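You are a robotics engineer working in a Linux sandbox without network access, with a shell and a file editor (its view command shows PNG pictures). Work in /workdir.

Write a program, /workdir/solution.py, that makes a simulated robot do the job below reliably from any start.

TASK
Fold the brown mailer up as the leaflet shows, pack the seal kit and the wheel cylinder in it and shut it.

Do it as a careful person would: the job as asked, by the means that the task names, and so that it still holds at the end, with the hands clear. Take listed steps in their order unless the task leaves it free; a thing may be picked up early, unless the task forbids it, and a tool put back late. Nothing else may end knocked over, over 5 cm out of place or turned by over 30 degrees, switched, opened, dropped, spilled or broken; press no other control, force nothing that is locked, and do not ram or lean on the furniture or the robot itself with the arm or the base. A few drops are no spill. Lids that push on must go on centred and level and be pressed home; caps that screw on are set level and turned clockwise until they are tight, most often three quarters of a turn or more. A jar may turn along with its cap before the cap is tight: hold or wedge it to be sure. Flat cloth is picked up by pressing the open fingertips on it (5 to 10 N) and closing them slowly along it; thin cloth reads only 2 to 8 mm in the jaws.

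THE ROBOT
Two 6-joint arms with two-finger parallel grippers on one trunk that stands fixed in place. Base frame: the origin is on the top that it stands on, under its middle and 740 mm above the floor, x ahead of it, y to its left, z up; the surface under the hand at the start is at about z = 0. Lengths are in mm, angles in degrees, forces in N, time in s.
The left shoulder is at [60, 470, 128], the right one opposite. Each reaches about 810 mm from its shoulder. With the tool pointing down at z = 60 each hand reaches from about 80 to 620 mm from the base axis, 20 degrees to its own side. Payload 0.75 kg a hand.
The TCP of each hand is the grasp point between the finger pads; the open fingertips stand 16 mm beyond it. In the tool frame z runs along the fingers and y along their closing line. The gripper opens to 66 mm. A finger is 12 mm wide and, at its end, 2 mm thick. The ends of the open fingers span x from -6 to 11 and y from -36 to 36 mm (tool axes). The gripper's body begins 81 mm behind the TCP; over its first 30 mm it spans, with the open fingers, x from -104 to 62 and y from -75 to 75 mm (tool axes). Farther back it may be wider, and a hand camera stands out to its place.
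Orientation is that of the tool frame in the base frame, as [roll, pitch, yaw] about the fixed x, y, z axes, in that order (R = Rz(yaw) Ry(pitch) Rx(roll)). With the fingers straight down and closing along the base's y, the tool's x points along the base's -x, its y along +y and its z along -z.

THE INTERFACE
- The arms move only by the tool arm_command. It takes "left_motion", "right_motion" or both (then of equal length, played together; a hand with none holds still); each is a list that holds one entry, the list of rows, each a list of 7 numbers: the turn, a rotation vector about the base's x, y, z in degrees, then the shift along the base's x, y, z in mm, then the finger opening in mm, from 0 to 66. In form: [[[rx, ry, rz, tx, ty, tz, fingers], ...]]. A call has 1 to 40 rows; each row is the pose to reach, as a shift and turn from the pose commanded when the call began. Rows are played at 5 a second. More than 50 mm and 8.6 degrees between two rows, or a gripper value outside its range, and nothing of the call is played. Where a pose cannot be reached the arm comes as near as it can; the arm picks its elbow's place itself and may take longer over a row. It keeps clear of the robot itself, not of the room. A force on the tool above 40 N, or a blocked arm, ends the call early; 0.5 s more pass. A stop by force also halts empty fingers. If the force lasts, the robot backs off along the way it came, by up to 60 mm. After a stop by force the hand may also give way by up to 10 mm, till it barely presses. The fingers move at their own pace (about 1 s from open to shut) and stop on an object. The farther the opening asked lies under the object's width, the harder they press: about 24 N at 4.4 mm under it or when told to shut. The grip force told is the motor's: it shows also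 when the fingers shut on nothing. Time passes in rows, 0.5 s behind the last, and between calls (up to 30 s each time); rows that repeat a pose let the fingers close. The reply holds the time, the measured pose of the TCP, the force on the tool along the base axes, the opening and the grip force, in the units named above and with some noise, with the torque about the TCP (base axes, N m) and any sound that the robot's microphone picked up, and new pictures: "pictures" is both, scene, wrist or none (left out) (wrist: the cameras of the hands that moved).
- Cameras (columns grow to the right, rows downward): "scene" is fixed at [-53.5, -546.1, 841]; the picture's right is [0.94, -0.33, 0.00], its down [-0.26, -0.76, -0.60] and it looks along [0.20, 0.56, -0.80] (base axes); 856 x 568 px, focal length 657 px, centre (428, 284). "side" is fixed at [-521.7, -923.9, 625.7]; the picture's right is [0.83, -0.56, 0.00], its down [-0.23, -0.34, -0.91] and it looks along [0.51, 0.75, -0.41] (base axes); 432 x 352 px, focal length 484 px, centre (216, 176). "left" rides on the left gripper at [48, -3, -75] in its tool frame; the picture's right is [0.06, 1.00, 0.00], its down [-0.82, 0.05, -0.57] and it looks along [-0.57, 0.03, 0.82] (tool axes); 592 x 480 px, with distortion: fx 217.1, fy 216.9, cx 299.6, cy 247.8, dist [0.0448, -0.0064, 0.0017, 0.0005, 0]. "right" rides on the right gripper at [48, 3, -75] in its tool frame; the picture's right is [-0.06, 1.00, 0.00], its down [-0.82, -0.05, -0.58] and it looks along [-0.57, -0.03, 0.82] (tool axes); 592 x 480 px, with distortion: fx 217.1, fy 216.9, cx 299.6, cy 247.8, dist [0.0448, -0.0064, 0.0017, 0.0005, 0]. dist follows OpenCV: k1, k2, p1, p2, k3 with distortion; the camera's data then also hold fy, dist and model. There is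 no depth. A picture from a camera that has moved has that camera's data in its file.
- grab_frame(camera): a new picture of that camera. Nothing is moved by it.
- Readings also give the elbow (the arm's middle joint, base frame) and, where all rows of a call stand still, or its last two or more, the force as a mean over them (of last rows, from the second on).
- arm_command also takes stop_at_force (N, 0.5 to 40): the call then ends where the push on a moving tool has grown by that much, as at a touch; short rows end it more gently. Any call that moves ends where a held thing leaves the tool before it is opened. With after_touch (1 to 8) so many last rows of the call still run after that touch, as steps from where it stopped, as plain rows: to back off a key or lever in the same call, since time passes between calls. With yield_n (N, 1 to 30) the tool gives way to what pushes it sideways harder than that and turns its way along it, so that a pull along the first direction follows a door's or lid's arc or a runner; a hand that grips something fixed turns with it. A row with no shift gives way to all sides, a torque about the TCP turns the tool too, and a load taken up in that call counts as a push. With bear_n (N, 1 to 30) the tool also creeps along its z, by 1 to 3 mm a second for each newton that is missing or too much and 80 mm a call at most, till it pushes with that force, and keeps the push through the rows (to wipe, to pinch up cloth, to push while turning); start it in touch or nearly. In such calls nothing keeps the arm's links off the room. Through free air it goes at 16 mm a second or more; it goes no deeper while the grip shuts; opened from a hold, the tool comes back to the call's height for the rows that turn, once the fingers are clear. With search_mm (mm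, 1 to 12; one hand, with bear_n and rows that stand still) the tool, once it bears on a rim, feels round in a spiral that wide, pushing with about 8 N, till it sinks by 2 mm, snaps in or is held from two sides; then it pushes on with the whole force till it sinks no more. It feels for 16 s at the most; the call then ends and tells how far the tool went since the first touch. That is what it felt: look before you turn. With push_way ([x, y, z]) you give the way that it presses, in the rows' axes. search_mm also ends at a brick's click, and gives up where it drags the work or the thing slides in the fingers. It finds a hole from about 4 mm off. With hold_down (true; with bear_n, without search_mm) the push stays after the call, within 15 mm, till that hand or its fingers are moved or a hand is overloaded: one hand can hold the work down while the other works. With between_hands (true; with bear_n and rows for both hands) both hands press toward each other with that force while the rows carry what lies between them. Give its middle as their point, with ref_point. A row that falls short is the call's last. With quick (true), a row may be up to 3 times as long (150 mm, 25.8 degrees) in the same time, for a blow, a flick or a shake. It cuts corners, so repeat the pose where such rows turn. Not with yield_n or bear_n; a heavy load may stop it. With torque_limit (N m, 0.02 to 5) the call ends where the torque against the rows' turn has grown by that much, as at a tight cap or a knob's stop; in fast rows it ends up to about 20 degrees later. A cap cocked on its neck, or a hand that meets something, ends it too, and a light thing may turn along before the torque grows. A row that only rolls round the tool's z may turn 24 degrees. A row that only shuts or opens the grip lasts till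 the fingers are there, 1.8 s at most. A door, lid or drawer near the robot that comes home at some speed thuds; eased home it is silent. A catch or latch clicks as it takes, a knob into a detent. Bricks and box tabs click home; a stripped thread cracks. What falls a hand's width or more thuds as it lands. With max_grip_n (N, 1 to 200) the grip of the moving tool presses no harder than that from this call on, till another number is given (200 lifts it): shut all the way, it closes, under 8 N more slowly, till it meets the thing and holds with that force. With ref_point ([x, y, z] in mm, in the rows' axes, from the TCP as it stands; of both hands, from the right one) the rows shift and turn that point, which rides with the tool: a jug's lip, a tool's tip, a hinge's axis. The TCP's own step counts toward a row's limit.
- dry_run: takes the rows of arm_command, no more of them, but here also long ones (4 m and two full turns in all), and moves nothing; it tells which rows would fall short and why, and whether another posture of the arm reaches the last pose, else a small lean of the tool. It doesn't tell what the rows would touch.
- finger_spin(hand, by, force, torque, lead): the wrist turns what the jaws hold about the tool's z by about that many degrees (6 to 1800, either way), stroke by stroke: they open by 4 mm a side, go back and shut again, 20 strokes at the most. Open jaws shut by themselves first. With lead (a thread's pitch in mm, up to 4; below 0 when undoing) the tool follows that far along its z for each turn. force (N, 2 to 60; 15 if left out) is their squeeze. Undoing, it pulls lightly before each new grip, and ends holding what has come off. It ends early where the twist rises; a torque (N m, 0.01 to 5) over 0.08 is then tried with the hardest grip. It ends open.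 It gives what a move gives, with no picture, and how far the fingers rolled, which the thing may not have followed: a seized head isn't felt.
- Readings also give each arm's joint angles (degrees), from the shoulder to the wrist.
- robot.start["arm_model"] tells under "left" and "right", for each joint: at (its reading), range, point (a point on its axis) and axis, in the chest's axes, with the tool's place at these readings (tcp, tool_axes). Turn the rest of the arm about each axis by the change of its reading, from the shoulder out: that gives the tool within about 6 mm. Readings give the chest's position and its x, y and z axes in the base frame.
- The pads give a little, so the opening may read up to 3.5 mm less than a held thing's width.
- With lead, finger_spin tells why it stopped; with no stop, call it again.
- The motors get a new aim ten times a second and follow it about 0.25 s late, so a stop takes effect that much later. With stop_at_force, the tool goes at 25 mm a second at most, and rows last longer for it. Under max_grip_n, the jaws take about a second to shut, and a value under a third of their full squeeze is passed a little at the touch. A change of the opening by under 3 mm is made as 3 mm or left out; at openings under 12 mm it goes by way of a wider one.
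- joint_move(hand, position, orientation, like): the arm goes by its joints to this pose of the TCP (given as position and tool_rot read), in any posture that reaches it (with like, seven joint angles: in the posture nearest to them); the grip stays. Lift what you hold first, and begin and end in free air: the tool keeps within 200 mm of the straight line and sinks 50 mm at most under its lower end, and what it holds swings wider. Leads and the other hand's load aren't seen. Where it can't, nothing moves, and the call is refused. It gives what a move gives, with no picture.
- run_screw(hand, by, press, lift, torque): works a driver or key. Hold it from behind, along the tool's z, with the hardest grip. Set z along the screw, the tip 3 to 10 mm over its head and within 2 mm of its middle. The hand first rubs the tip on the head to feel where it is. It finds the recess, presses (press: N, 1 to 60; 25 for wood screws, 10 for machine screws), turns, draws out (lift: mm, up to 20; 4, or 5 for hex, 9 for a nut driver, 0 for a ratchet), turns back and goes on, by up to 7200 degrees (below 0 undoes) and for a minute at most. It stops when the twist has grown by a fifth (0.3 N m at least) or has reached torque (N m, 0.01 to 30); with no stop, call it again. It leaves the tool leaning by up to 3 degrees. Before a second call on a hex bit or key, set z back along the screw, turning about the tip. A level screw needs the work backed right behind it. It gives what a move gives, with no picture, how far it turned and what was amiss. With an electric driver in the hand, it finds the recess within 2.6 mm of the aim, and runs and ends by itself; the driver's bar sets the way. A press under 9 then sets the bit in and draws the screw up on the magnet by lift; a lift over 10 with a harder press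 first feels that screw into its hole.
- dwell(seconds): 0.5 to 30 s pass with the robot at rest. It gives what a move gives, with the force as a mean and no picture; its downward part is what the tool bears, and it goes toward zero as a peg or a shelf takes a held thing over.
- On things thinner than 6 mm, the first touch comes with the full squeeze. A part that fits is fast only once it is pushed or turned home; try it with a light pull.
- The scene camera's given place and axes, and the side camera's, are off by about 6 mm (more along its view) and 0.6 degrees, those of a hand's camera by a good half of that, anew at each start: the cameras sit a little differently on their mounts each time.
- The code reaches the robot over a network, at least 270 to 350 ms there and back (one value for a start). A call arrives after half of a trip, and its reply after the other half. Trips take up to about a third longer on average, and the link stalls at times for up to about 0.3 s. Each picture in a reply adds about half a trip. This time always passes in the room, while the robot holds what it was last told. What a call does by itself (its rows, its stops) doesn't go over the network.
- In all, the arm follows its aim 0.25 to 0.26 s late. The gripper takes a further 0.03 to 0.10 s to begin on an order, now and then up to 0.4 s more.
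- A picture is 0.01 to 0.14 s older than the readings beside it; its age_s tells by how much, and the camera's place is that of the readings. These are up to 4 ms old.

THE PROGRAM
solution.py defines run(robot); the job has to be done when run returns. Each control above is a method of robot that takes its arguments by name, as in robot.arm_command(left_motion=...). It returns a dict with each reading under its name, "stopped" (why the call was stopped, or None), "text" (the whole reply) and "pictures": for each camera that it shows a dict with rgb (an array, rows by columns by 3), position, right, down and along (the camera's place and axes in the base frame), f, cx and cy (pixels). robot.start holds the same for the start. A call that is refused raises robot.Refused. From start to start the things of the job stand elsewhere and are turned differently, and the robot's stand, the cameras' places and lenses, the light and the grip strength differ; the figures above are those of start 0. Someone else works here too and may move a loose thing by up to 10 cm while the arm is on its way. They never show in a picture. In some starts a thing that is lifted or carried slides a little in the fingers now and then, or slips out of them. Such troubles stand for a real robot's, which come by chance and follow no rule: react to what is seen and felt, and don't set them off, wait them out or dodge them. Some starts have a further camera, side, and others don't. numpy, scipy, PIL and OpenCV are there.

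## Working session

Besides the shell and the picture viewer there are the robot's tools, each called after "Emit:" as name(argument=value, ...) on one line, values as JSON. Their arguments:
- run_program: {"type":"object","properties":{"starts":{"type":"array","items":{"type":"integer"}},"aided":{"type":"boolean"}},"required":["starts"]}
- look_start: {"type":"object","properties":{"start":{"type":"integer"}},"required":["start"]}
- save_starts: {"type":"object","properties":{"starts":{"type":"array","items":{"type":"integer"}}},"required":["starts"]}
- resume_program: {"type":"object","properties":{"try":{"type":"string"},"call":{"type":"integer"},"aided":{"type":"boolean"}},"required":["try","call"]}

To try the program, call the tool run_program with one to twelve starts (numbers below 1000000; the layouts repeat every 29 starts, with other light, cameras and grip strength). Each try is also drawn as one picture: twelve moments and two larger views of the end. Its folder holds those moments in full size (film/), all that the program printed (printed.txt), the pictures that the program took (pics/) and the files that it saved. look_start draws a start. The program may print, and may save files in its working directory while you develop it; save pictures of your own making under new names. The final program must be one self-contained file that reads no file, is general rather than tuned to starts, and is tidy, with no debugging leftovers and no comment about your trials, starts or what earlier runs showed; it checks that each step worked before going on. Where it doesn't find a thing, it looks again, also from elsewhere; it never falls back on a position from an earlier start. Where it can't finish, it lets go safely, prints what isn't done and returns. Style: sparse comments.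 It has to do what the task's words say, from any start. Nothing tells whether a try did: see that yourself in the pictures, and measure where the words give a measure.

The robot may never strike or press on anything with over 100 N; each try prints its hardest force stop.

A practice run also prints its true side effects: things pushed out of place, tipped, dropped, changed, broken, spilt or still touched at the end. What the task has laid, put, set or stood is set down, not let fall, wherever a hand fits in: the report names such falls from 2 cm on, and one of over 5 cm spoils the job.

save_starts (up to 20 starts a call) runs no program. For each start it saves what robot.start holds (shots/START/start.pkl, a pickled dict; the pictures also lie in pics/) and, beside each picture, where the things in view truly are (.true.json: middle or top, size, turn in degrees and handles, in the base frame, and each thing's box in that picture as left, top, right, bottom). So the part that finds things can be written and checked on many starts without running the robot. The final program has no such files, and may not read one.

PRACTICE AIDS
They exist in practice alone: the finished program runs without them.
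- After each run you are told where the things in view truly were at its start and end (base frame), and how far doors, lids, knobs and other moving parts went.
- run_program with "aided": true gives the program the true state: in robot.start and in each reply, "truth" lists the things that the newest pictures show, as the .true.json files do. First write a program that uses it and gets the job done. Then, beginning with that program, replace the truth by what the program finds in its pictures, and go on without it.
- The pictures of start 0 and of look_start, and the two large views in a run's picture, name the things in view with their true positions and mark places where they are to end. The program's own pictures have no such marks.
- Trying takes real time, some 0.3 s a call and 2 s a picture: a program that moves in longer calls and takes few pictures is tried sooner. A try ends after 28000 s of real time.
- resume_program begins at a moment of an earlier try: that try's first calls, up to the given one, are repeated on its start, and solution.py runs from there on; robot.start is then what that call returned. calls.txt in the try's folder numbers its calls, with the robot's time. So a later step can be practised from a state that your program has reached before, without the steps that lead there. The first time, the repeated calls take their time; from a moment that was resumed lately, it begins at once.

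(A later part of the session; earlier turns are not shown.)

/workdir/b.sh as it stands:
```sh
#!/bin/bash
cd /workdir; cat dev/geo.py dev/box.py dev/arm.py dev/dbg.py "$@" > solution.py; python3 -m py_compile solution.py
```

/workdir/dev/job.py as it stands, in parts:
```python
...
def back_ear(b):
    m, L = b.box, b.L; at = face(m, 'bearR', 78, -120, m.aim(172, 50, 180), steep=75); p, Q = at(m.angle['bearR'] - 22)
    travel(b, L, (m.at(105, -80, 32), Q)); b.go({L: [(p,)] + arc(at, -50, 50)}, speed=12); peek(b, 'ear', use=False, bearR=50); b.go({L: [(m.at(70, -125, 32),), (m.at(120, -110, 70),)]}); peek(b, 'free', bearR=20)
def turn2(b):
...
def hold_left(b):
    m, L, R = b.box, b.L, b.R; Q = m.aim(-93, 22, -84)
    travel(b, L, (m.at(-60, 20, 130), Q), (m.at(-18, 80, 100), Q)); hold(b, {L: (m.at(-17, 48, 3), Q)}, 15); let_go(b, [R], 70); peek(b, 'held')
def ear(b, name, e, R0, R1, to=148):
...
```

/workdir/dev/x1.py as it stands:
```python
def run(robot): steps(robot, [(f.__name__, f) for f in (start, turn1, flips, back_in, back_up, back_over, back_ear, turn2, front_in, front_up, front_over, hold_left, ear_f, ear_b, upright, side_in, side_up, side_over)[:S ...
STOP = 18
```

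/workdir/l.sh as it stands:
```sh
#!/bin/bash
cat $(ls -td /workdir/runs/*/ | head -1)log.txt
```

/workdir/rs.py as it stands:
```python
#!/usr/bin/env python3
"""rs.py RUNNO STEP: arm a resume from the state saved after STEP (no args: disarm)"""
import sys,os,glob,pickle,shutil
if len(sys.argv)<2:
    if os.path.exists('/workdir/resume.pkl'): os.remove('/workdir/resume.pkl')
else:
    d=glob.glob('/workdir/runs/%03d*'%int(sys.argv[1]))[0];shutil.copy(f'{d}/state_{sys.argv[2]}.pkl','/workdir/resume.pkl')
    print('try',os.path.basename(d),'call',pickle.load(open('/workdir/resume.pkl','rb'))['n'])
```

```bash
cd /workdir; cat dev/arm.py; cat dev/box.py; cat dev/dbg.py
```

```text
def frame(z, x):
    z = unit(z); x = unit(np.asarray(x, float) - z * np.dot(x, z))
    return np.column_stack([x, np.cross(z, x), z])
DOWN = frame([0, 0, -1], [-1, 0, 0])
def aim(heading, tilt, roll=0):
    """Fingers lean by tilt from straight down toward heading; at roll 0 they close across that heading."""
    return Rz(heading) @ rotv([0, -tilt, 0]) @ Rz(roll) @ DOWN
JOINTS = [0, 1, 3, 4, 5, 6]
TIP = A(2., 0, 16)
class Kin:
    def __init__(s, m, chest):
        s.q0 = A(*m['at'])[JOINTS]; s.range = np.array(m['range'], float)[JOINTS]
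        s.axis = [unit(m['axis'][j]) for j in JOINTS]; s.point = [A(*m['point'][j]) + chest for j in JOINTS]
        s.tcp = A(*m['tcp']) + chest
        U, _, V = np.linalg.svd(np.array(m['tool_axes'], float).T); s.tool = U @ V
    def fk(s, q, full=False):
        R, t, ax, pt = np.eye(3), np.zeros(3), [], []
        for a0, p0, d in zip(s.axis, s.point, q - s.q0):
            a, p = R @ a0, R @ p0 + t; ax.append(a); pt.append(p)
            Q = rotv(a * d); R = Q @ R; t = Q @ (t - p) + p
        p, R = R @ s.tcp + t, R @ s.tool
        if not full: return p, R
        ax, pt = np.array(ax), np.array(pt)
        return p, R, np.r_[np.radians(np.cross(ax, p - pt)).T, ax.T], pt
    def ik(s, p, R, q):
        W = A(1, 1, 1, 3, 3, 3)
        for _ in range(60):
            p1, R1, J, _ = s.fk(q, True)
            e = np.r_[p - p1, np.degrees(cv2.Rodrigues(R @ R1.T)[0].ravel())] * W
            if np.abs(e).max() < .02: break
            J = J * W[:, None]; d = np.linalg.solve(J.T @ J + np.eye(6) * .01, J.T @ e)
            q = np.clip(q + d * min(1, 15 / np.abs(d).max()), *s.range.T)
        return q, np.abs(e).max()
    def solve(s, p, R):
        """Joint angles for a pose with the wrist bent downward, or None."""
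        w = p - R[:, 2] * 200 - s.point[0]; w0 = s.point[4] - s.point[0]
        q1 = s.q0[0] + s.axis[0][2] * ((np.degrees(np.arctan2(w[1], w[0]) - np.arctan2(w0[1], w0[0])) + 180) % 360 - 180)
        for q6 in (0, 120, -120):
            q, err = s.ik(p, R, A(q1, 10, 100, 0, 60, q6))
            if err < 1 and q[4] > 0 and abs(q[3]) < 150: return q
class Hand:
    def __init__(s, bot, name):
        s.bot, s.name = bot, name
        s.kin = Kin(bot.last['arm_model'][name], A(0, 0, round(bot.last['chest position'][2])))
        s.dq = np.zeros(6); s.way = np.zeros(6); s.bias = np.zeros(6)
        s.drag = A(.22, 1., .45, .12, .18, .05); s.doubt = np.array([np.diag([.1, (.35 * f) ** 2]) for f in s.drag]); s.learnt = s.q()
        s.aim = s.q(); s.cmd = s.kin.fk(s.aim + s.lead(s.aim))
        s.grip = float(np.clip(round(s.width()), 0, 66))
    def get(s, k): return np.array(s.bot.last[s.name + '_' + k], float)
    def width(s): return float(s.get('gripper_width'))
    def read(s): return s.get('position'), rpy(s.get('tool_rot'))
    def q(s):
        q = s.get('joint angles')[JOINTS]; p, R, J, _ = s.kin.fk(q, True); J = J[:3]
        return q + J.T @ np.linalg.solve(J @ J.T + np.eye(3) * .3, s.get('position') - p)
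    def true(s): return s.kin.fk(s.q() + s.dq)
    def tip(s, off=TIP):
        p, R = s.true(); return p + R @ off
    def lead(s, q):
        """How far the command has to run ahead of each joint: sag under the arm's weight and friction."""
        r = s.stretch(q)
        return A(0, -.55 * r, -.45, 0, -.05, 0) + s.drag * s.way * A(1, .35 + .75 * r, 1, 1, 1, 1) + s.bias
    def stretch(s, q):
        pt = s.kin.fk(q, True)[3]; return np.linalg.norm(pt[4, :2] - pt[0, :2]) / 450
    def learn(s):
        """Takes what the joints still lack, at rest in free air, into the estimates of sag and friction."""
        q = s.q(); miss = s.aim - q; moved = np.abs(q - s.learnt).max()
        for j, w in enumerate(s.way * A(1, .35 + .75 * s.stretch(q), 1, 1, 1, 1)):
            P = s.doubt[j] + np.diag([.02 + min(moved, 40) * .002, .0005]); H = A(1, w); K = P @ H / (H @ P @ H)
            s.bias[j] += K[0] * miss[j]; s.drag[j] = np.clip(s.drag[j] + K[1] * miss[j], 0, 2); s.doubt[j] = P - np.outer(K, H @ P)
        s.aim = s.learnt = q
    def rebase(s):
        s.cmd = s.read(); s.aim = s.q(); s.way = np.zeros(6); s.bias = np.zeros(6)
    def sunk(s, by): s.cmd = s.cmd[0] + by, s.cmd[1]
    def aimed(s, off=TIP):
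        p, R = s.kin.fk(s.aim + s.dq); return p + R @ off, R
    def rows(s, way, speed, turn, off):
        p, R = s.aimed(off); q = s.aim + s.dq; g = s.grip; out = []
        for w in way:
            w = (*w, None, None)
            p1 = p if w[0] is None else np.asarray(w[0], float); R1 = R if w[1] is None else w[1]; g1 = g if w[2] is None else w[2]
            d = logr(R1 @ R.T)
            n = max(1, int(np.ceil(max(np.linalg.norm(p1 - p) / speed, np.linalg.norm(d) / turn) - 1e-3)))
            for k in range(1, n + 1):
                Rk = rotv(d * k / n) @ R; pk = p + (p1 - p) * k / n
                q, err = s.kin.ik(pk - Rk @ off, Rk, q)
                if err > 1: raise ValueError('unreachable %s %s %s' % (s.name, pk, q))
                out.append((q - s.dq, g + (g1 - g) * k / n))
            p, R, g = p1, R1, g1
        return out
    def swing(s, p, R, grip, off, speed=40, turn=7.):
        """Rows to a pose far off: the point goes straight, the wrist turns the way its joints allow."""
        q0, q1 = s.aim + s.dq, s.kin.solve(p - R @ off, R); p0 = s.aimed(off)[0]
        if q1 is None: raise ValueError('unreachable %s %s' % (s.name, p))
        Rs = [s.kin.fk(q0 + (q1 - q0) * t)[1] for t in np.linspace(0, 1, 9)]
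        return [(p0 + (p - p0) * k / 8, Rs[k], grip) for k in range(1, 9)] if abs(q1 - q0)[3:].max() > 60 else [(p, R, grip)]
    def play(s, rows):
        p0, R0 = s.cmd; out = []
        for q, s.grip in rows:
            s.way = np.clip(s.way + (q - s.aim) / .08, -1, 1); s.aim = q
            p, R = s.kin.fk(q + s.lead(q)); step, turn = p - s.cmd[0], logr(R @ s.cmd[1].T)
            k = 1 / max(1, np.linalg.norm(step) / 49, np.linalg.norm(turn) / 8.5)
            s.cmd = p, R = s.cmd[0] + k * step, rotv(k * turn) @ s.cmd[1]
            out.append([*map(float, logr(R @ R0.T)), *map(float, p - p0), float(s.grip)])
        return [out]
class Bot:
    def __init__(s, robot):
        s.r = robot; s.last = robot.start; s.box = Mailer()
        s.L, s.R = Hand(s, 'left'), Hand(s, 'right')
    def call(s, name, **a):
        r = getattr(s.r, name)(**a)
        if 'left_position' in r: s.last = r
        return r
    def go(s, ways, speed=30, turn=6.5, hold=1, off=TIP, **kw):
        rows = {h: h.rows(w, speed, turn, off[h] if isinstance(off, dict) else off) for h, w in ways.items()}
        n = max(len(v) for v in rows.values()) + hold
        for v in rows.values(): v += [v[-1]] * (n - len(v))
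        for i in range(0, n, 40):
            r = s.call('arm_command', **{h.name + '_motion': h.play(v[i:i + 40]) for h, v in rows.items()}, **kw)
            if r['stopped']:
                for h in rows: h.rebase()
                break
        return r
    def settle(s, goals, off=TIP, tol=1., n=3):
        for _ in range(n):
            bad = {h: [g] for h, g in goals.items() if np.linalg.norm(h.tip(off) - g[0]) > tol}
            for h in goals: h.learn()
            if not bad: break
            s.go(bad, off=off)
    def resync(s, h):
        h.cmd = p, R = h.kin.fk(h.aim + h.lead(h.aim))
        s.call('joint_move', hand=h.name, position=[*map(float, p)], orientation=[*map(float, Rot.from_matrix(R).as_euler('xyz', degrees=True))])
def mirrored(half): return half + [(u, -v) for u, v in half[::-1] if v]
def panels():
    """name: (parent, point on the crease, way in which the flat panel points, outline)"""
    P = dict(base=(None, (0, 0), (1, 0), mirrored([(-51.5, 88.2), (51.5, 88.2)])),
             front=('base', (-51.5, 0), (-1, 0), mirrored([(-116.6, 85), (-51.5, 85)])),
             back=('base', (51.5, 0), (1, 0), mirrored([(51.5, 85), (116.5, 85)])),
             lid=('back', (116.5, 0), (1, 0), mirrored([(116.5, 77), (216.1, 77)])),
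             tuck=('lid', (216.1, 0), (1, 0), mirrored([(216.1, 72.6), (255, 72.4), (263, 70), (268.5, 65.6), (272.3, 60), (274.2, 52)])))
    ear = [(54.5, 85), (58, 132.3), (98.4, 132.3), (113, 106.3), (114.8, 85)]
    wing = [(120, 77), (124.5, 97.7), (131.8, 108.4), (141, 118), (150.7, 126), (160.3, 132.8), (189.5, 132.9), (209, 77)]
    band = lambda w0, v0, w1, v1: [(-w0, v0), (-w1, v1), (w1, v1), (w0, v0)]
    for s, n in ((1, 'L'), (-1, 'R')):
        for name, parent, v, poly in (('fear', 'front', 85, [(-u, v) for u, v in ear]), ('bear', 'back', 85, ear), ('wing', 'lid', 77, wing),
                                      ('outer', 'base', 88.2, band(52.9, 88.2, 52.9, 153.2)), ('top', 'outer' + n, 153.2, band(48.7, 153.2, 48.7, 160)),
                                      ('inner', 'top' + n, 160, band(48.7, 160, 45.7, 223))):
            P[name + n] = (parent, (0, s * v), (0, s), [(u, s * v) for u, v in poly])
    return P
PANELS = panels()
class Mailer:
    """Pose and crease angles. Its frame: origin under the middle of the floor, u toward the lid, v to the left."""
    def __init__(s):
        s.p, s.yaw, s.angle = np.zeros(3), 0., dict.fromkeys(PANELS, 0.)
    def at(s, *p): return s.p + Rz(s.yaw) @ A(*p)
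    def way(s, *p): return Rz(s.yaw) @ A(*p)
    def local(s, p): return (p - s.p) @ Rz(s.yaw)
    def aim(s, heading, tilt, roll=0): return aim(heading + s.yaw, tilt, roll)
    def frames(s, **angle):
        F = {}
        for name, (parent, at, out, _) in PANELS.items():
            if parent is None: F[name] = Rz(s.yaw), s.p; continue
            R, t = F[parent]; h = A(*at, 1.5); Q = rotv(A(out[1], -out[0], 0) * angle.get(name, s.angle[name]))
            F[name] = R @ Q, t + R @ (h - Q @ h)
        return F
    def on(s, name, u, v, z=1.5, **angle):
        R, t = s.frames(**angle)[name]; return R @ A(u, v, z) + t
import pickle, os, json
LOG = open('log.txt', 'w')
np.set_printoptions(precision=1, suppress=True, linewidth=200)
def log(*a): print(*a, file=LOG, flush=True)
MOCK = os.getcwd() == '/tmp/mock'
TRUTH, TRACE, N = {}, [], [0]
NAMES = {'front wall': 'front', 'back wall': 'back', 'lid': 'lid', 'tuck flap': 'tuck'}
for _s, _n in (('left', 'L'), ('right', 'R')):
    NAMES.update({_s + k: v + _n for k, v in ((' front ear', 'fear'), (' back ear', 'bear'), (' lid wing', 'wing'), (' outer wall', 'outer'), (' wall top', 'top'), (' inner wall', 'inner'))})
KNOWN = tuple(h + k + ':' for h in ('left_', 'right_') for k in ('position', 'tool_rot', 'force', 'torque', 'gripper_width', 'gripper_force', 'joint angles', 'elbow')) + ('time_s', 'chest', 'taken', 'stops so', 'left_mean', 'right_mean', 'left joints allow', 'right joints allow', 'left_still', 'right_still')
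def take(r):
    for x in r.get('truth') or []:
        k = x['name'].replace('brown mailer ', ''); TRUTH[NAMES.get(k, k)] = x
_call, _go = Bot.call, Bot.go
def _logged(s, name, **a):
    N[0] += 1; r = _call(s, name, **a); take(r)
    for l in r.get('text', '').split('\n'):
        if l and not l.startswith(KNOWN) and name != 'grab_frame': log(N[0], '>>', l[:230])
    return r
def _traced(s, ways, *a, **k):
    q0 = {h: h.q() for h in ways}
    r = _go(s, ways, *a, **k)
    for h in ways:
        TRACE.append(dict(n=N[0], h=h.name, q0=q0[h], q=h.q(), aim=h.aim, way=h.way, bias=h.bias, qc=h.aim + h.lead(h.aim), F=h.get('force'), M=h.get('torque'), z=h.tip()[2], stop=r['stopped']))
    if r['stopped'] and 'limit' in r['stopped']: raise Failed('stop')
    return r
Bot.call, Bot.go = _logged, _traced
def show(b, tag, *hs, off=TIP):
    m = b.box
    for h in hs or (b.L, b.R):
        log(N[0], tag, h.name[0], 'tip', m.local(h.tip(off)), 'err', (h.tip(off) - h.aimed(off)[0]) @ Rz(m.yaw), 'F', (h.get('force') @ Rz(m.yaw)).round(), 'w', h.width())
def peek(b, tag, cams=('scene',), use=True, **expect):
    TRUTH.clear(); m = b.box
    if MOCK:
        b.r.expect(b, tag, expect); return
    for c in cams:
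        r = b.call('grab_frame', camera=c)
        pickle.dump((r, b.last), open('%03d_%s_%s.pkl' % (N[0], tag, c), 'wb'))
    t = TRUTH.get('brown mailer')
    log(N[0], tag, 't', b.last['time_s'], t and (t['centre'], t['yaw'] + 90, t['tilt']), ' '.join('%s=%.0f' % (k, TRUTH[k]['now']) for k in PANELS if abs(TRUTH.get(k, {}).get('now', 0)) >= 1.5))
    if use:
        if t and t['tilt'] < 3: m.p, m.yaw = A(*t['centre'][:2], 0), t['yaw'] + 90
        m.angle.update({k: TRUTH[k]['now'] for k in PANELS if 'now' in TRUTH.get(k, {})})
DQ0 = A(2.0, .4, -.5, -3.3, -.4, .2), A(-.2, 0, .3, -.3, .25, -4.3)
def steps(robot, todo):
    """Runs the steps; /workdir/resume.pkl (if there) is the state saved after one of them."""
    old = pickle.load(open('/workdir/resume.pkl', 'rb')) if os.path.exists('/workdir/resume.pkl') else None
    if old: robot.start.setdefault('arm_model', old['arm_model'])
    b = Bot(robot); model = robot.start['arm_model']; take(robot.start)
    if MOCK: robot.bot = b
    if old:
        for h in (b.L, b.R): vars(h).update(old[h.name])
        vars(b.box).update(old['box']); vars(b).update(old['bot']); N[0] = old['n']
        todo = todo[[n for n, _ in todo].index(old['step']) + 1:]
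        if MOCK: robot.place(old)
    for name, f in todo:
        log('==', name)
        try: f(b)
        except Failed as e: log('FAILED', e); peek(b, 'failed', ('scene', 'left', 'right')); return
        st = dict(step=name, n=N[0], arm_model=model, box=vars(b.box), last={k: v for k, v in b.last.items() if k != 'pictures'},
                  bot={k: v for k, v in vars(b).items() if k not in ('r', 'last', 'box', 'L', 'R')})
        for h in (b.L, b.R): st[h.name] = {k: v for k, v in vars(h).items() if k not in ('bot', 'kin')}
        pickle.dump(st, open('state_%s.pkl' % name, 'wb'))
```

```bash
cd /workdir; cat dev/geo.py; cat dev/chk.py; cat mock.py; cat dev/plan.py; cat /tmp/o11.py
```

```text
import numpy as np, cv2
from scipy.spatial.transform import Rotation as Rot
from scipy.optimize import least_squares
A = lambda *v: np.array(v, float)
def unit(v):
    v = np.asarray(v, float); return v / np.linalg.norm(v)
def rpy(v): return Rot.from_euler('xyz', v, degrees=True).as_matrix()
def rotv(v): return cv2.Rodrigues(np.radians(np.asarray(v, float)))[0]
def logr(R): return Rot.from_matrix(R).as_rotvec(degrees=True)
def Rz(a): return rotv([0, 0, a])
class Cam:
    def __init__(s, c):
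        U, _, V = np.linalg.svd(np.array([c['right'], c['down'], c['along']], float).T)
        s.R, s.p = U @ V, np.array(c['position'], float)
        s.f = A(c['f'], c.get('fy', c['f'])); s.c = A(c['cx'], c['cy']); s.d = np.array(c.get('dist', [0] * 5), float)
        s.rgb = np.asarray(c['rgb']); s.img = s.rgb.astype(np.float32)
    def pix(s, Q):
        z = np.maximum(Q[..., 2], 1.); x, y = Q[..., 0] / z, Q[..., 1] / z
        r2 = np.minimum(x * x + y * y, 4.); k1, k2, p1, p2, k3 = s.d
        k = 1 + r2 * (k1 + r2 * (k2 + r2 * k3))
        return np.stack([x * k + 2 * p1 * x * y + p2 * (r2 + 2 * x * x), y * k + p1 * (r2 + 2 * y * y) + 2 * p2 * x * y], -1) * s.f + s.c
    def proj(s, P, R=None, p=None):
        return s.pix((P - (s.p if p is None else p)) @ (s.R if R is None else R))
    def sample(s, q, img=None):
        q = q.astype(np.float32)
        return cv2.remap(s.img if img is None else img, q[..., 0], q[..., 1], cv2.INTER_LINEAR, borderValue=0)
HALF = [(-106, 0), (-106.8, 4), (-109, 7.4), (-112.5, 9.7), (-116.6, 10.5), (-116.6, 85), (-114.8, 85), (-113, 106.3), (-98.4, 132.3), (-58, 132.3), None,
        (-52.9, 136), (-52.9, 153.2), (-48.7, 153.2), (-48.7, 160), (-45.7, 223), (-12, 223), None, (12, 223), (45.7, 223), (48.7, 160), (48.7, 153.2), (52.9, 153.2), (52.9, 136), None,
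        (58, 132.3), (98.4, 132.3), (113, 106.3), (113.5, 98), None, (124.5, 97.7), (131.8, 108.4), (141, 118), (150.7, 126), (160.3, 132.8), (189.5, 132.9), (209, 77), None,
        (218, 72.6), (255, 72.4), (263, 70), (268.5, 65.6), (272.3, 60), (274.2, 52), (274.2, 0)]
def outline(half=HALF, step=4.):
    P, N, I = [], [], []
    for i, (a, b) in enumerate(zip(half, half[1:])):
        if a is None or b is None: continue
        a, b = A(*a), A(*b); L = np.linalg.norm(b - a)
        if L < 3.6: continue
        t = (b - a) / L; n = max(1, int((L - 3) / step))
        for k in range(n):
            q = a + t * (L / 2 + (k - (n - 1) / 2) * step)
            for sg in (1, -1):
                P.append((q[0], q[1] * sg, 3)); N.append((-t[1], t[0] * sg, 0)); I.append(i)
    return np.array(P), np.array(N), np.array(I)
OUT_P, OUT_N, OUT_I = outline()
def edge_search(cam, q, n, reach, feat):
    ts = np.arange(-reach - 3, reach + 3.01, .5)
    v = cam.sample(q[:, None] + n[:, None] * ts[None, :, None], feat)
    g = v[:, :-2] - v[:, 2:]
    g = cv2.GaussianBlur(g, (0, 0), 1., sigmaY=.01)
    inner = np.minimum(v[:, 0:-10], v[:, 2:-8]); outer = np.maximum(v[:, 10:], v[:, 8:-2])
    gg = g[:, 4:-4] * (1 - .3 * np.abs(ts[5:-5]) / reach) * (inner > .55) * (outer > .17)
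    k = gg.argmax(1); r = np.arange(len(q))
    a, b, c = g[r, k + 3], g[r, k + 4], g[r, k + 5]
    d = ts[k + 5] + .5 * np.clip(.5 * (a - c) / np.minimum(a - 2 * b + c, -1e-6), -1, 1)
    return d, gg[r, k] > .035
def fit_flat(cam, R, p, reaches=(24, 16, 10, 6, 4, 3)):
    """Camera pose (R, p) in the blank's frame."""
    h, w = cam.img.shape[:2]
    red = cv2.GaussianBlur(cam.img[..., 0] * .7 + cam.img[..., 1] * .3, (0, 0), .6)
    g = np.stack(np.meshgrid(np.arange(-90, 240, 15.), np.arange(-60, 61, 15.), [3.]), -1).reshape(1, -1, 3)
    v = cam.sample(cam.proj(g, R, p), red); feat = red / np.percentile(v[v > 0], 70)
    for reach in reaches:
        q = cam.proj(OUT_P, R, p); T = np.cross(OUT_N, A(0, 0, 1))
        t = cam.proj(OUT_P + T, R, p) - q; n = np.c_[t[:, 1], -t[:, 0]]; n /= np.linalg.norm(n, axis=1)[:, None]
        n *= np.sign(((cam.proj(OUT_P + OUT_N, R, p) - q) * n).sum(1))[:, None]
        d, ok = edge_search(cam, q, n, reach, feat)
        ok &= (q > 6).all(1) & (q < (w - 6, h - 6)).all(1) & (((OUT_P - p) @ R)[:, 2] > 20)
        tgt = ((q * n).sum(1) + d)[ok]; R0, p0 = R, p
        f = lambda x: np.r_[(cam.proj(OUT_P[ok], rotv(x[3:]) @ R0, p0 + x[:3]) * n[ok]).sum(1) - tgt, x[:3] / 30, x[3:] / 8]
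        s = least_squares(f, np.zeros(6), loss='cauchy', f_scale=reach / 6, max_nfev=15)
        R, p = rotv(s.x[3:]) @ R0, p0 + s.x[:3]
    res = s.fun[:-6]
    return R, p, dict(ok=ok, res=res, n=n, q=q, d=d, good=int((np.abs(res) < 1).sum()), rms=np.sqrt(np.mean(np.minimum(res ** 2, 1))), H=s.jac.T @ s.jac)
"""clearance model (dev only)"""
from scipy.spatial import ConvexHull
import itertools
def boxv(x,y,z): return np.array(list(itertools.product(x,y,z)),float)
class Cvx:
    def __init__(s,name,V,step=7):
        s.name,s.V=name,np.array(V,float);H=ConvexHull(s.V);s.tri=H.simplices;s.triN=H.equations[:,:3]
        s.eq=np.unique(H.equations.round(4),axis=0);E={tuple(sorted(e)) for t in H.simplices for e in itertools.combinations(t,2)}
        s.P=np.vstack([np.linspace(s.V[a],s.V[b],2+int(np.linalg.norm(s.V[a]-s.V[b])/step)) for a,b in E]);s.c=s.V.mean(0);s.r=np.linalg.norm(s.V-s.c,axis=1).max()
def dist(a,Ta,b,Tb,far=40):
    R=Tb[0].T@Ta[0];t=Tb[0].T@(Ta[1]-Tb[1])
    if np.linalg.norm(R@a.c+t-b.c)-a.r-b.r>far: return far
    return min(((a.P@R.T+t)@b.eq[:,:3].T+b.eq[:,3]).max(1).min(),(((b.P-t)@R)@a.eq[:,:3].T+a.eq[:,3]).max(1).min(),far)
def fing(sg,lo): 
    L=[((-3,7),(0,2),16),((-9,12),(1.2,9),0)] if lo else [((-9,12),(1.2,9),0),((-22,22),(3.6,27),-36),((-28,28),(5,32),-53),((-28,28),(5,32),-75)]
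    return Cvx('tip' if lo else 'finger',np.vstack([boxv(x,[sg*k for k in y],[z]) for x,y,z in L]),4)
FING={(sg,lo):fing(sg,lo) for sg in(1,-1) for lo in(0,1)}
BODY=[Cvx('rail',boxv((-33,25),(-75,75),(-105,-75))),Cvx('cam',boxv((25,62),(-9,9),(-95,-72))),Cvx('block',boxv((-115,-55),(-22,22),(-148,-92))),
      Cvx('bracket',boxv((-60,-30),(-20,20),(-150,-115))),Cvx('body',boxv((-33,33),(-33,33),(-225,-105)))]
FORE=Cvx('forearm',boxv((-28,28),(-28,28),(0,300)),15)
ring=lambda r,c:[(c[0]+r*np.cos(a),c[1]+r*np.sin(a),c[2]) for a in np.arange(8)*np.pi/4]
FIX=[Cvx('polefoot',ring(50,(0,0,4))+ring(45,(0,0,60))+ring(30,(-5,0,100))),Cvx('pole',ring(22,(-5,0,90))+ring(22,(-100,0,650)),15)]
ARMBASE=[Cvx('armbase',ring(105,(60,y,4))+ring(65,(60,y,90))) for y in(470,-470)]
PAN={k:Cvx(k,[(u,v,z) for u,v in p[3] for z in(0,3)],5) for k,p in PANELS.items()}
I3=(np.eye(3),np.zeros(3))
def hand_parts(kin,q,w):
    p,R,_,pt=kin.fk(q,True)
    out=[(c,(R,p+R[:,1]*k[0]*w/2)) for k,c in FING.items()]+[(c,(R,p)) for c in BODY]
    return out+[(FORE,(frame(pt[2]-pt[4],[0,0,1]),pt[4]))]
def box_parts(m): return [(PAN[k],T) for k,T in m.frames().items()]
def near(X,Y,far=40): return min(((dist(a,Ta,b,Tb,far),a.name,b.name) for a,Ta in X for b,Tb in Y),default=(far,'',''))
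def lowest(X): return min(((c.V@T[0].T+T[1])[:,2].min(),c.name,'table') for c,T in X)
def leaflet(t):
    R=Rz(t['yaw']+90);return Cvx('leaflet',[R@A(u,v,z)+A(*t['centre'][:2],0) for v in(-210,210) for u,z in((-96,0),(96,0),(50,265),(60,265))],15)
def goods(T):
    a,b=A(*T['seal kit']['centre']),A(*T['wheel cylinder']['centre']);d=a-b;R=Rz(np.degrees(np.arctan2(d[1],d[0])));c=A(*(a+b)[:2]/2,0)
    return [Cvx('board',boxv((-95,95),(-80,80),(0,12))@R.T+c,15),Cvx('goods',boxv((-72,72),(-44,44),(12,39))@R.T+c,15)]
def draw(parts,az,el,ctr,size=380,W=380):
    f=Rz(az)@A(np.cos(np.radians(el)),0,-np.sin(np.radians(el)));r=Rz(az)@A(0,-1,0);d=np.cross(f,r)
    im=np.full((W*4//5,W,3),255,np.uint8);zb=np.full(im.shape[:2],1e9,np.float32);Y,X=np.mgrid[:im.shape[0],:W]
    for col,L in parts:
        for c,T in L:
            V=(c.V@T[0].T+T[1]-ctr)@np.c_[r,d,f];V[:,:2]=V[:,:2]*W/size+(W/2,W*.4)
            for t,n in zip(c.tri,c.triN@T[0].T):
                if n@f>-1e-3: continue
                m=np.zeros(im.shape[:2],np.uint8);cv2.fillConvexPoly(m,np.int32(V[t,:2]*8),1,shift=3)
                k=np.linalg.lstsq(np.c_[V[t,:2],np.ones(3)],V[t,2],rcond=None)[0];z=np.clip(k[0]*X+k[1]*Y+k[2],V[t,2].min(),V[t,2].max())
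                m=(m>0)&(z<zb);zb[m]=z[m];im[m]=np.array(col)*(.6+.4*abs(n@unit([.35,.55,.75])))
    return im
#!/usr/bin/env python3
"""mock.py START [draw az el tag...]: run solution.py on ideal kinematics; reports reach and clearances per call"""
import sys,os,pickle,json,glob,numpy as np
sys.path.insert(0,'/workdir/dev');import util
s=int(sys.argv[1]);os.makedirs('/tmp/mock',exist_ok=True);os.chdir('/tmp/mock');ARG=sys.argv[2:]
exec(compile(open('/workdir/solution.py').read(),'solution.py','exec'));exec(open('/workdir/dev/chk.py').read())
st=pickle.load(open(f'/workdir/shots/{s}/start.pkl','rb'))
TT=[{t['name']:t for f in glob.glob(f'/workdir/shots/{k}/pics/*.true.json') for t in json.load(open(f))['things']} for k in range(29)];T=TT[s]
ROOM=[(c,I3) for t in ([T] if os.environ.get('OWN') else TT[:22]+TT[23:]) for c in([leaflet(t['box leaflet'])] if 'box leaflet' in t else [])+goods(t)]
IMS=[]
class M:
    class Refused(Exception):pass
    def __init__(s):
        s.start=dict(st,truth=list(T.values()));s.s={k:v for k,v in s.start.items() if k not in('pictures','text')};s.worst={};s.first=True
        s.k={h:Kin(st['arm_model'][h],A(0,0,128)) for h in('left','right')};s.q={h:s.k[h].q0 for h in s.k};s.hist={h:[] for h in s.k};s.w={h:66 for h in s.k}
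    def place(s,old):
        s.first=False
        for h in s.k: s.k[h]=Kin(old['arm_model'][h],A(0,0,128));s.q[h]=s.k[h].ik(*old[h]['cmd'],old[h]['aim'])[0];s.w[h]=old[h]['grip'];s.qa=None
        s.s=s.bot.last=old['last']
    def parts(s):
        return {h:hand_parts(s.k[h],s.q[h]-H.lead(s.q[h])+H.dq,s.w[h]) for h,H in(('left',s.bot.L),('right',s.bot.R))}
    def note(s,k,d):
        if d[0]<s.worst.get(k,(99,))[0]: s.worst[k]=d
    def check(s,moved):
        P=s.parts();s.note('hh',near(P['left'],P['right']))
        import inspect
        if any(f.function=='travel' for f in inspect.stack(0)):
            for h in moved: s.note(h[0]+'way',near(P[h],box_parts(s.bot.box)))
        for h in moved:
            X=[x for x in P[h] if x[0].name!='tip'];s.note(h[0]+'wp',(abs(s.q[h][4])-10,'',''));s.note(h[0]+'fix',near(P[h],[(c,I3) for c in FIX+ARMBASE]));s.note(h[0]+'low',lowest([x for x in X if x[0].name!='finger']));s.note(h[0]+'room',near(X[2:],ROOM,25))
    def expect(s,b,tag,e):
        m=b.box
        if s.first: t=T['brown mailer'];m.p,m.yaw=A(*t['centre'][:2],0),t['yaw']+90;s.first=False
        if 'pose' in e: x,y,m.yaw=e.pop('pose');m.p=A(x,y,0)
        m.angle.update(e);P=s.parts();B=box_parts(m)
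        for h in P: s.note(h[0]+'box',near([x for x in P[h] if x[0].name!='tip'],[x for x in B if x[0].name!='base']))
        print(tag,*([s.q[h][3:].round() for h in s.q] if os.environ.get('Q') else []),' '.join('%s:%.0f(%s/%s)'%(k,*d) for k,d in s.worst.items() if d[0]<(25 if k=='hh' or 'fix' in k else 1 if d[1]=='finger' else 12)));s.worst={}
        if ARG and any(a in tag for a in ARG[3:]):
            for az in ARG[1].split(','):
                im=draw([((235,190,130),B),((120,150,255),P['left']),((120,230,140),P['right']),((200,200,200),[(c,I3) for c in FIX])],m.yaw+float(az),float(ARG[2]),m.at(20,0,80),520);cv2.putText(im,tag,(3,14),0,.5,(255,0,0));IMS.append(im)
    def arm_command(s,**a):
        hs=[h for h in s.k if h+'_motion' in a];P0={h:s.k[h].fk(s.q[h]) for h in hs};PP=dict(P0)
        for i in range(len(a[hs[0]+'_motion'][0])):
            big=0
            for h in hs:
                r=a[h+'_motion'][0][i];p,R=P0[h][0]+r[3:6],rotv(r[:3])@P0[h][1];pp,RR=PP[h];PP[h]=p,R;big+=np.linalg.norm(p-pp)+np.linalg.norm(logr(R@RR.T))
                assert np.linalg.norm(p-pp)<50 and np.linalg.norm(logr(R@RR.T))<8.6,('row too long',h,p-pp,logr(R@RR.T))
                s.q[h],e=s.k[h].ik(p,R,s.q[h]);s.hist[h].append(s.q[h]);s.w[h]=59 if r[6]==45 else r[6]
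            if big>3: s.check(hs)
        s.s=dict(s.s,stopped=None)
        for h in hs:
            q=np.zeros(7);q[JOINTS]=qa=s.q[h]-getattr(s.bot,h[0].upper()).lead(s.q[h]);p,R=s.k[h].fk(qa)
            s.s.update({h+'_position':p,h+'_tool_rot':Rot.from_matrix(R).as_euler('xyz',degrees=True),h+'_joint angles':q,h+'_gripper_width':s.w[h]})
        return s.s
    def dwell(s,**a): return s.s
    def joint_move(s,hand,position,orientation):
        s.q[hand]=s.k[hand].ik(A(*position),rpy(orientation),s.q[hand])[0];return s.arm_command(**{hand+"_motion":[[[0,0,0,0,0,0,s.w[hand]]]]})
    def grab_frame(s,camera): return dict(truth=s.start['truth'],pictures={})
m=M()
try: run(m);print('mock ok')
except Exception as e:
    import traceback;tb=traceback.extract_tb(e.__traceback__);L=open('/workdir/solution.py').read().split('\n');print('FAIL',repr(e),[(t.name,t.lineno,L[t.lineno-1].strip()[:90] if 'solution' in t.filename else '') for t in tb[3:6]])
for h,v in m.hist.items():
    if len(v)>1:print(h,np.min(v,0).round(),np.max(v,0).round(),'maxstep',np.abs(np.diff(v,axis=0)).max(0).round())
if IMS: util.save(util.grid(IMS,min(4,len(IMS))))
"""stance optimiser (dev only): opt(frames(params)->list of (angles, {hand:(p,R,w,off)}), bounds)"""
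import sys,pickle,json,glob,time
sys.path.insert(0,'/workdir/dev')
from util import *
for f in('geo','box','arm','chk'): exec(open(f'/workdir/dev/{f}.py').read())
exec(open('/workdir/dev/job.py').read())
ST=pickle.load(open('/workdir/shots/0/start.pkl','rb'))
KIN={h[0].upper():Kin(ST['arm_model'][h],A(0,0,128)) for h in('left','right')}
TT=[{t['name']:t for f in glob.glob(f'/workdir/shots/{k}/pics/*.true.json') for t in json.load(open(f))['things']} for k in range(29)]
class Set:
    def __init__(s,parts):
        s.P=np.vstack([c.P@T[0].T+T[1] for c,T in parts]).astype(np.float32);s.pn=np.concatenate([[c.name]*len(c.P) for c,T in parts])
        N=[c.eq[:,:3]@T[0].T for c,T in parts];s.N=np.vstack(N).astype(np.float32);s.d=np.concatenate([c.eq[:,3]-n@T[1] for n,(c,T) in zip(N,parts)]).astype(np.float32)
        s.i=np.cumsum([0]+[len(n) for n in N[:-1]]);s.names=[c.name for c,T in parts];s.lo,s.hi=s.P.min(0)-40,s.P.max(0)+40
def half(a,b):
    k=((a.P>b.lo)&(a.P<b.hi)).all(1)
    if not k.any(): return 40,'',''
    D=np.maximum.reduceat(b.N@a.P[k].T+b.d[:,None],b.i,0);j,i=np.unravel_index(D.argmin(),D.shape)
    return float(D[j,i]),a.pn[k][i],b.names[j]
def gap(a,b):
    y=half(b,a);return min(half(a,b),(y[0],y[2],y[1]))
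FIXS=Set([(c,I3) for c in FIX+ARMBASE])
def room(skip=(22,),only=None):
    L=[t for k,t in enumerate(TT) if k not in skip and(only is None or k in only)]
    return Set([(leaflet(t['box leaflet']),I3) for t in L if 'box leaflet' in t]),Set([(c,I3) for t in L for c in goods(t)])
LEAF,GOODS=room()
m=Mailer();m.p,m.yaw=A(140,138,0),40.
WARM={}
def score(k,angles,poses,skip=('base',),goods=True):
    m.angle.update(dict.fromkeys(PANELS,0.));m.angle.update(angles);out={};H={}
    B=Set([x for x in box_parts(m) if x[0].name not in skip])
    for h,(p,R,w,off) in poses.items():
        kin=KIN[h];p=p-R@off;q,e=kin.ik(p,R,WARM[k,h]) if (k,h) in WARM else (None,9)
        if e>1 or q[4]<0: q=kin.solve(p,R)
        if q is None: return {h+'reach':(-60-np.linalg.norm(p-R[:,2]*200-kin.point[1])/20,'','')}
        WARM[k,h]=q;X=hand_parts(kin,q,w);H[h]=Set(X);Y=Set([x for x in X if x[0].name not in('tip','finger')]);Fi=Set([x for x in X if x[0].name=='finger'])
        pt=kin.fk(q,True)[3]
        out[h+'wp']=(min(q[4]-8,124-q[4]+12),'','');out[h+'roll']=(175-max(abs(q[5]),abs(q[3]))+5,'','');out[h+'elbow']=(min(q[2]-15,172-q[2]+10),'','')
        out[h+'fix']=(lambda g:(g[0]-8,*g[1:]))(gap(H[h],FIXS));out[h+'box']=gap(Y,B);g=gap(Fi,B);out[h+'fbox']=(g[0]+14,*g[1:]);out[h+'low']=(Y.P[:,2].min(),'','')
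        out[h+'leaf']=half(Y,LEAF)
        if goods: out[h+'goods']=half(Y,GOODS)
    if len(H)>1: out['hh']=(lambda g:(g[0]-6,*g[1:]))(gap(H['L'],H['R']))
    return out
def opt(frames,bounds,secs=40,x0=None,seed=0,cap=25,**kw):
    names=list(bounds);lo,hi=np.array([bounds[n] for n in names],float).T;rng=np.random.default_rng(seed)
    def ev(x):
        return {(k,n):v for k,f in enumerate(frames(**dict(zip(names,x)))) for n,v in score(k,*f,**kw).items()}
    def cost(x): return np.log(np.exp(-np.minimum([v[0] for v in ev(x).values()],cap)/3).sum())*3
    t=time.time();P=[]
    if x0: P.append((cost(x:=np.array(x0,float)),x))
    while time.time()-t<secs*.3: x=rng.uniform(lo,hi);P.append((cost(x),x))
    P=sorted(P,key=lambda a:a[0])[:4];n=0
    while time.time()-t<secs:
        f=(time.time()-t)/secs;i=n%(len(P) if f<.7 else 1);n+=1
        x=np.clip(P[i][1]+rng.normal(size=len(lo))*(hi-lo)*.2*(1.1-f)*(rng.random(len(lo))<.5),lo,hi);c=cost(x)
        if c<P[i][0]: P[i]=c,x
        if f>.65: P.sort(key=lambda a:a[0])
    for c,x in P[:2 if secs else 1]:
        print('%.0f'%-c,' '.join('%s=%.0f'%a for a in zip(names,x)),'|',' '.join('%d%s:%.0f(%s/%s)'%(*k,*v) for k,v in sorted(ev(x).items(),key=lambda a:a[1][0])[:6]))
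    return dict(zip(names,P[0][1]))
def view(frames,x,az=(0,70),el=35,ks=None):
    ims=[]
    for k,(angles,poses) in enumerate(frames(**x)):
        if ks and k not in ks: continue
        score(k,angles,poses);P=[(col,hand_parts(KIN[h],WARM[k,h],poses[h][2])) for h,col in(('L',(120,150,255)),('R',(120,230,140))) if h in poses]
        ims+=[draw([((235,190,130),box_parts(m)),*P,((200,200,200),[(c,I3) for c in FIX])],m.yaw+a,el,m.at(20,0,80),520) for a in az]
    save(grid(ims,min(4,len(ims))))
def holder(u,v,hd,tilt,roll,w=0,z=3):
    R=m.aim(hd,tilt,roll);return m.at(u,v,z)-sole(R,w),R,w,TIP
def pusher(name,spot,angles,R,w=0):
    n=m.frames(**angles)[name][0][:,2];off=pad(R,w) if w else TIP
    return m.on(name,*spot,0,**angles)-n*nose(R,n),R,w,off
exec(open('/workdir/dev/plan.py').read())
m.p,m.yaw=A(266,158,0),float(sys.argv[1])
W=dict(front=88,back=88,lid=0,innerR=12,fearL=-38,bearL=-38,tuck=12)
def pre(**k): m.angle.update(dict.fromkeys(PANELS,0.));m.angle.update(W);m.angle.update(k)
def ear(name,e,a,Q,h,r,**k):
    pre();p,Q=face(m,name,(51.5+h)*e,-85-r,Q,steep=75)(a);return dict(W,**{name:max(a,-38)},**k),(p,Q,0,TIP)
name,e,other=('bearR',1,dict(fearR=80))
def F(h0,h1,h2,t0,t1,t2,roll,h,r):
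    P=lambda k,*v:np.interp(k,(-52,40,148),v)
    return [(a,dict(R=r)) for a,r in [ear(name,e,k,m.aim(P(k,h0,h1,h2),P(k,t0,t1,t2),roll),h,r,**other) for k in(-52,-10,40,70,105,148)]]
H=(0,150)
x=opt(F,dict(h0=H,h1=H,h2=H,t0=(10,58),t1=(10,58),t2=(10,56),roll=(-180,180),h=(22,36),r=(32,40)),120,skip=('base',name),x0=[100,70,30,35,30,28,170,32,38])
print([WARM[k,'R'][3:].round() for k in range(6)])
```

View /workdir/start0/pics/000_scene.png

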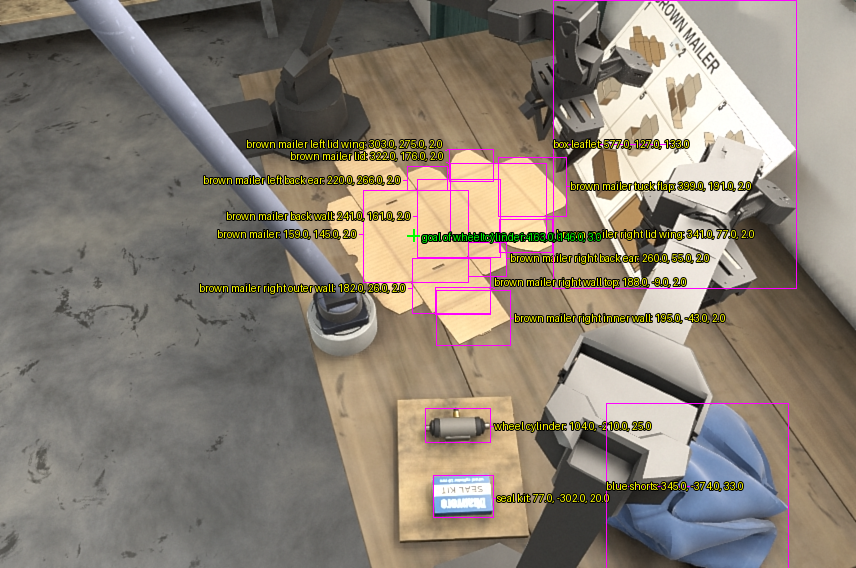

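```bash
cd /workdir; sed -i "s/at = face(m, 'bearR', 78, -120, m.aim(172, 50, 180), steep=75)/at = face(m, 'bearR', 85, -118, m.aim(172, 43, 180), steep=75)/; s/travel(b, L, (m.at(105, -80, 32), Q)); b.go({L: \[(p,)\] + arc(at, -50, 50)}, speed=12); peek(b, 'ear', use=False, bearR=50); b.go({L: \[(m.at(70, -125, 32),), (m.at(120, -110, 70),)\]})/travel(b, L, (m.at(105, -80, 38), Q)); b.go({L: [(p,)] + arc(at, -50, 45)}, speed=12); peek(b, 'ear', use=False, bearR=45); b.go({L: [(m.at(70, -122, 38),), (m.at(120, -110, 70),)]})/" dev/job.py; ./b.sh dev/job.py dev/x1.py; ./rs.py 53 back_up; OWN=1 Q=1 ./mock.py 0
```

```text
try 053_start0 call 78
up [51. 85. 67.] [  53.   62. -105.] lway:7(tip/tuck)
down [59. 65. 50.] [  53.   62. -105.] lbox:2(cam/lid)
deep20 [55. 53. 68.] [  53.   62. -105.] 
deep23 [55. 53. 68.] [  53.   62. -105.] 
deep25 [55. 53. 68.] [  53.   62. -105.] 
deep26 [55. 53. 68.] [  53.   62. -105.] 
free [56. 68. 50.] [  53.   62. -105.] hh:23(rail/block)
ear [51. 68. 61.] [  53.   62. -105.] hh:10(finger/rail) lbox:1(cam/wingR)
free [46. 77. 57.] [  53.   62. -105.] hh:19(finger/rail)
pressed [ 3. 52. 41.] [  53.   62. -105.] lfix:10(rail/polefoot)
moved [  3.  47. -23.] [ 72.  30. -98.] lfix:14(rail/polefoot)
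shifted [  3.  60. -23.] [ 63.  35. -89.] 
held [  3.  60. -23.] [ 67.  35. -96.] 
up [-48.  50.  13.] [ 67.  35. -96.] lfix:14(block/pole)
free [-44.  60.  18.] [ 67.  35. -96.] lfix:21(block/pole)
ready [-63.  43. -41.] [ 67.  35. -96.] lfix:22(block/pole)
deep22 [-42.  37. -75.] [ 67.  35. -96.] 
deep25 [-42.  37. -75.] [ 67.  35. -96.] 
deep27 [-42.  37. -75.] [ 67.  35. -96.] 
deep28 [-42.  37. -75.] [ 67.  35. -96.] 
free [-46.  52. -65.] [ 67.  35. -96.] 
held [  35.   29. -152.] [ 59.  40. -89.] 
ready [  35.   29. -152.] [-29.  45. 135.] 
over [  35.   29. -152.] [-30.  44. 126.] 
free [  35.   29. -152.] [-30.  39. 127.] 
ready [  35.   29. -152.] [ -53.   20. -100.] rwp:6(/)
over [  35.   29. -152.] [ -34.   37. -112.] hh:22(rail/rail) rwp:10(/)
free [  35.   29. -152.] [-51.  25. -96.] hh:24(rail/rail)
nudge [  35.   29. -152.] [-26.  51. 125.] lbox:-5(finger/front)
free [  35.   29. -152.] [-27.  49. 127.] 
nudge [  35.   29. -152.] [ 21.  66. 130.] lbox:-2(cam/wingL) rbox:0(finger/wingR)
free [  35.   29. -152.] [ 23.  68. 122.] 
up [  35.   29. -152.] [31. 44. 45.] 
free [  35.   29. -152.] [50. 36. 14.] 
ready [  35.   29. -152.] [ -11.   49. -111.] rway:6(tip/innerR)
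push [  35.   29. -152.] [ -10.   66. -107.] rbox:-0(finger/innerR)
roll50 [  35.   29. -152.] [ -10.   67. -107.] 
roll90 [  35.   29. -152.] [  -9.   62. -106.] 
roll120 [  35.   29. -152.] [ -10.   59. -105.] hh:23(rail/rail)
roll150 [  35.   29. -152.] [ -11.   63. -104.] hh:19(rail/rail)
roll165 [  35.   29. -152.] [ -13.   69. -103.] hh:15(rail/rail)
roll172 [  35.   29. -152.] [ -13.   71. -103.] hh:15(rail/rail)
pinch [  35.   29. -152.] [ -14.   74. -103.] hh:16(rail/rail) rbox:-6(finger/innerR)
open [  35.   29. -152.] [ -14.   74. -103.] 
mock ok
left [   1.  -20.   72.  -63.   29. -152.] [ 96.  29. 139.  62. 106.  91.] maxstep [6. 6. 8. 9. 6. 9.]
right [  48.    4.   48.  -58.   16. -113.] [ 87.  47. 116.  72.  74. 137.] maxstep [ 3.  6.  7.  6.  5. 11.]
```

```bash
cd /workdir; sed -i "s/hold(b, {L: (m.at(-17, 48, 3), Q)}, 15)/hold(b, {L: (m.at(-14, 48, 3), Q)}, 15)/" dev/job.py; ./b.sh dev/job.py dev/x1.py; cat a.sh
```

```text
#!/bin/bash
# short form of the newest log: angles and events only
./l.sh | grep -E " t [0-9]|==|>>|FAIL|${1:-zzzz}" | sed -E 's/ t [0-9.]+ \(\[(-?[0-9]+)\.0, (-?[0-9]+)\.0, [0-9.]+\], (-?[0-9]+)\.0, ([0-9]+)\)/ (\1,\2,\3,\4)/; s/ (fear|bear)L=-[0-9]+//g' | cut -c1-170
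```

Emit:
resume_program(try="053_start0", call=78, aided=true)

```text
start 0: the program ran to its end; ended at 286 s after 95 calls; force stops 1, the hardest at 40 N; side effects: parcel front is still touched; parcel right side is still touched; picture: runs/055_start0/film.png
truly, at the start (base frame, mm): brown mailer middle [159.0, 145.0, 2.0], turned -79.0 degrees; seal kit middle [77.0, -302.0, 20.0], turned 164.0 degrees; brown mailer inside top [163.0, 146.0, 3.0], turned -79.0 degrees; wheel cylinder middle [104.0, -210.0, 25.0], turned 164.0 degrees; brown mailer right lid wing middle [341.0, 77.0, 2.0], turned to 0.0 degrees (shut 90.0, open 0.0); brown mailer right back ear middle [260.0, 55.0, 2.0], turned to 0.0 degrees (shut 90.0, open 0.0); brown mailer lid middle [322.0, 176.0, 2.0], turned to -0.0 degrees (shut 90.0, open 0.0); brown mailer tuck flap middle [399.0, 191.0, 2.0], turned to -0.0 degrees (shut 90.0, open 0.0); brown mailer back wall middle [241.0, 161.0, 2.0], turned to -0.0 degrees (shut 90.0, open 0.0); blue shorts middle [345.0, -374.0, 33.0], its own corners (two of the hem, then the upper outer ends) [[337.0, -426.0, 1.0], [454.0, -421.0, 1.0], [468.0, -313.0, 3.0], [319.0, -286.0, 3.0]], the middle of its top edge [424.0, -358.0, 1.0], 18% lying open; box leaflet middle [577.0, 127.0, 133.0], turned -96.0 degrees; brown mailer right outer wall middle [182.0, 26.0, 2.0], turned to -0.0 degrees (shut 90.0, open 0.0); brown mailer right wall top middle [188.0, -9.0, 2.0], turned to -0.0 degrees (shut 90.0, open 0.0); brown mailer right inner wall middle [195.0, -43.0, 2.0], turned to -0.0 degrees (shut 90.0, open 0.0); brown mailer left lid wing middle [303.0, 275.0, 2.0], turned to 0.0 degrees (shut 90.0, open 0.0);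 brown mailer left back ear middle [220.0, 266.0, 2.0], turned to 0.0 degrees (shut 90.0, open 0.0)
truly, at the end (base frame, mm): brown mailer middle [291.0, 162.0, 2.0], turned -92.0 degrees; seal kit middle [77.0, -302.0, 20.0], turned 164.0 degrees; brown mailer inside top [295.0, 161.0, 3.0], turned -92.0 degrees; wheel cylinder middle [104.0, -210.0, 25.0], turned 164.0 degrees; brown mailer right outer wall middle [288.0, 41.0, 2.0], turned to -0.0 degrees (shut 90.0, open 0.0); brown mailer right wall top middle [287.0, 5.0, 2.0], turned to 0.8 degrees (shut 90.0, open 0.0); brown mailer right front ear middle [259.0, 71.0, 32.0], turned to -72.7 degrees (shut 90.0, open 0.0); brown mailer right inner wall middle [286.0, -29.0, 9.0], turned to 12.0 degrees (shut 90.0, open 0.0); brown mailer right back ear middle [353.0, 57.0, 33.0], turned to -37.6 degrees (shut 90.0, open 0.0); brown mailer front wall middle [270.0, 162.0, 12.0], turned to 160.6 degrees (shut 90.0, open 0.0); brown mailer back wall middle [342.0, 160.0, 34.0], turned to 90.7 degrees (shut 90.0, open 0.0); brown mailer right lid wing middle [335.0, 60.0, 116.0], turned to 0.2 degrees (shut 90.0, open 0.0); brown mailer lid middle [338.0, 160.0, 116.0], turned to 4.5 degrees (shut 90.0, open 0.0); brown mailer left front ear middle [264.0, 254.0, 32.0], turned to -72.7 degrees (shut 90.0, open 0.0); brown mailer tuck flap middle [323.0, 161.0, 193.0], turned to 15.7 degrees (shut 90.0, open 0.0); brown mailer left back ear middle [359.0, 263.0, 33.0], turned to -37.5 degrees (shut 90.0, open 0.0)
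truly, parts that move: brown mailer right lid wing turns from 90 (shut) to 0 (open) degrees: 0 at the start, 0 to 0.2 on the way, 0.2 at the end; brown mailer right back ear turns from 90 (shut) to 0 (open) degrees: 0 at the start, -76.5 to 0.2 on the way, -37.6 at the end; brown mailer lid turns from 90 (shut) to 0 (open) degrees: -0 at the start, -12.5 to 22.5 on the way, 4.5 at the end; brown mailer tuck flap turns from 90 (shut) to 0 (open) degrees: -0 at the start, -0 to 30.1 on the way, 15.7 at the end; brown mailer back wall turns from 90 (shut) to 0 (open) degrees: -0 at the start, -0 to 162.7 on the way, 90.7 at the end; brown mailer right outer wall turns from 90 (shut) to 0 (open) degrees: -0 at the start, -0.1 to 5.9 on the way, -0 at the end; brown mailer right wall top turns from 90 (shut) to 0 (open) degrees: -0 at the start, -0 to 0.8 on the way, 0.8 at the end; brown mailer right inner wall turns from 90 (shut) to 0 (open) degrees: -0 at the start, -0 to 12 on the way, 12 at the end
```

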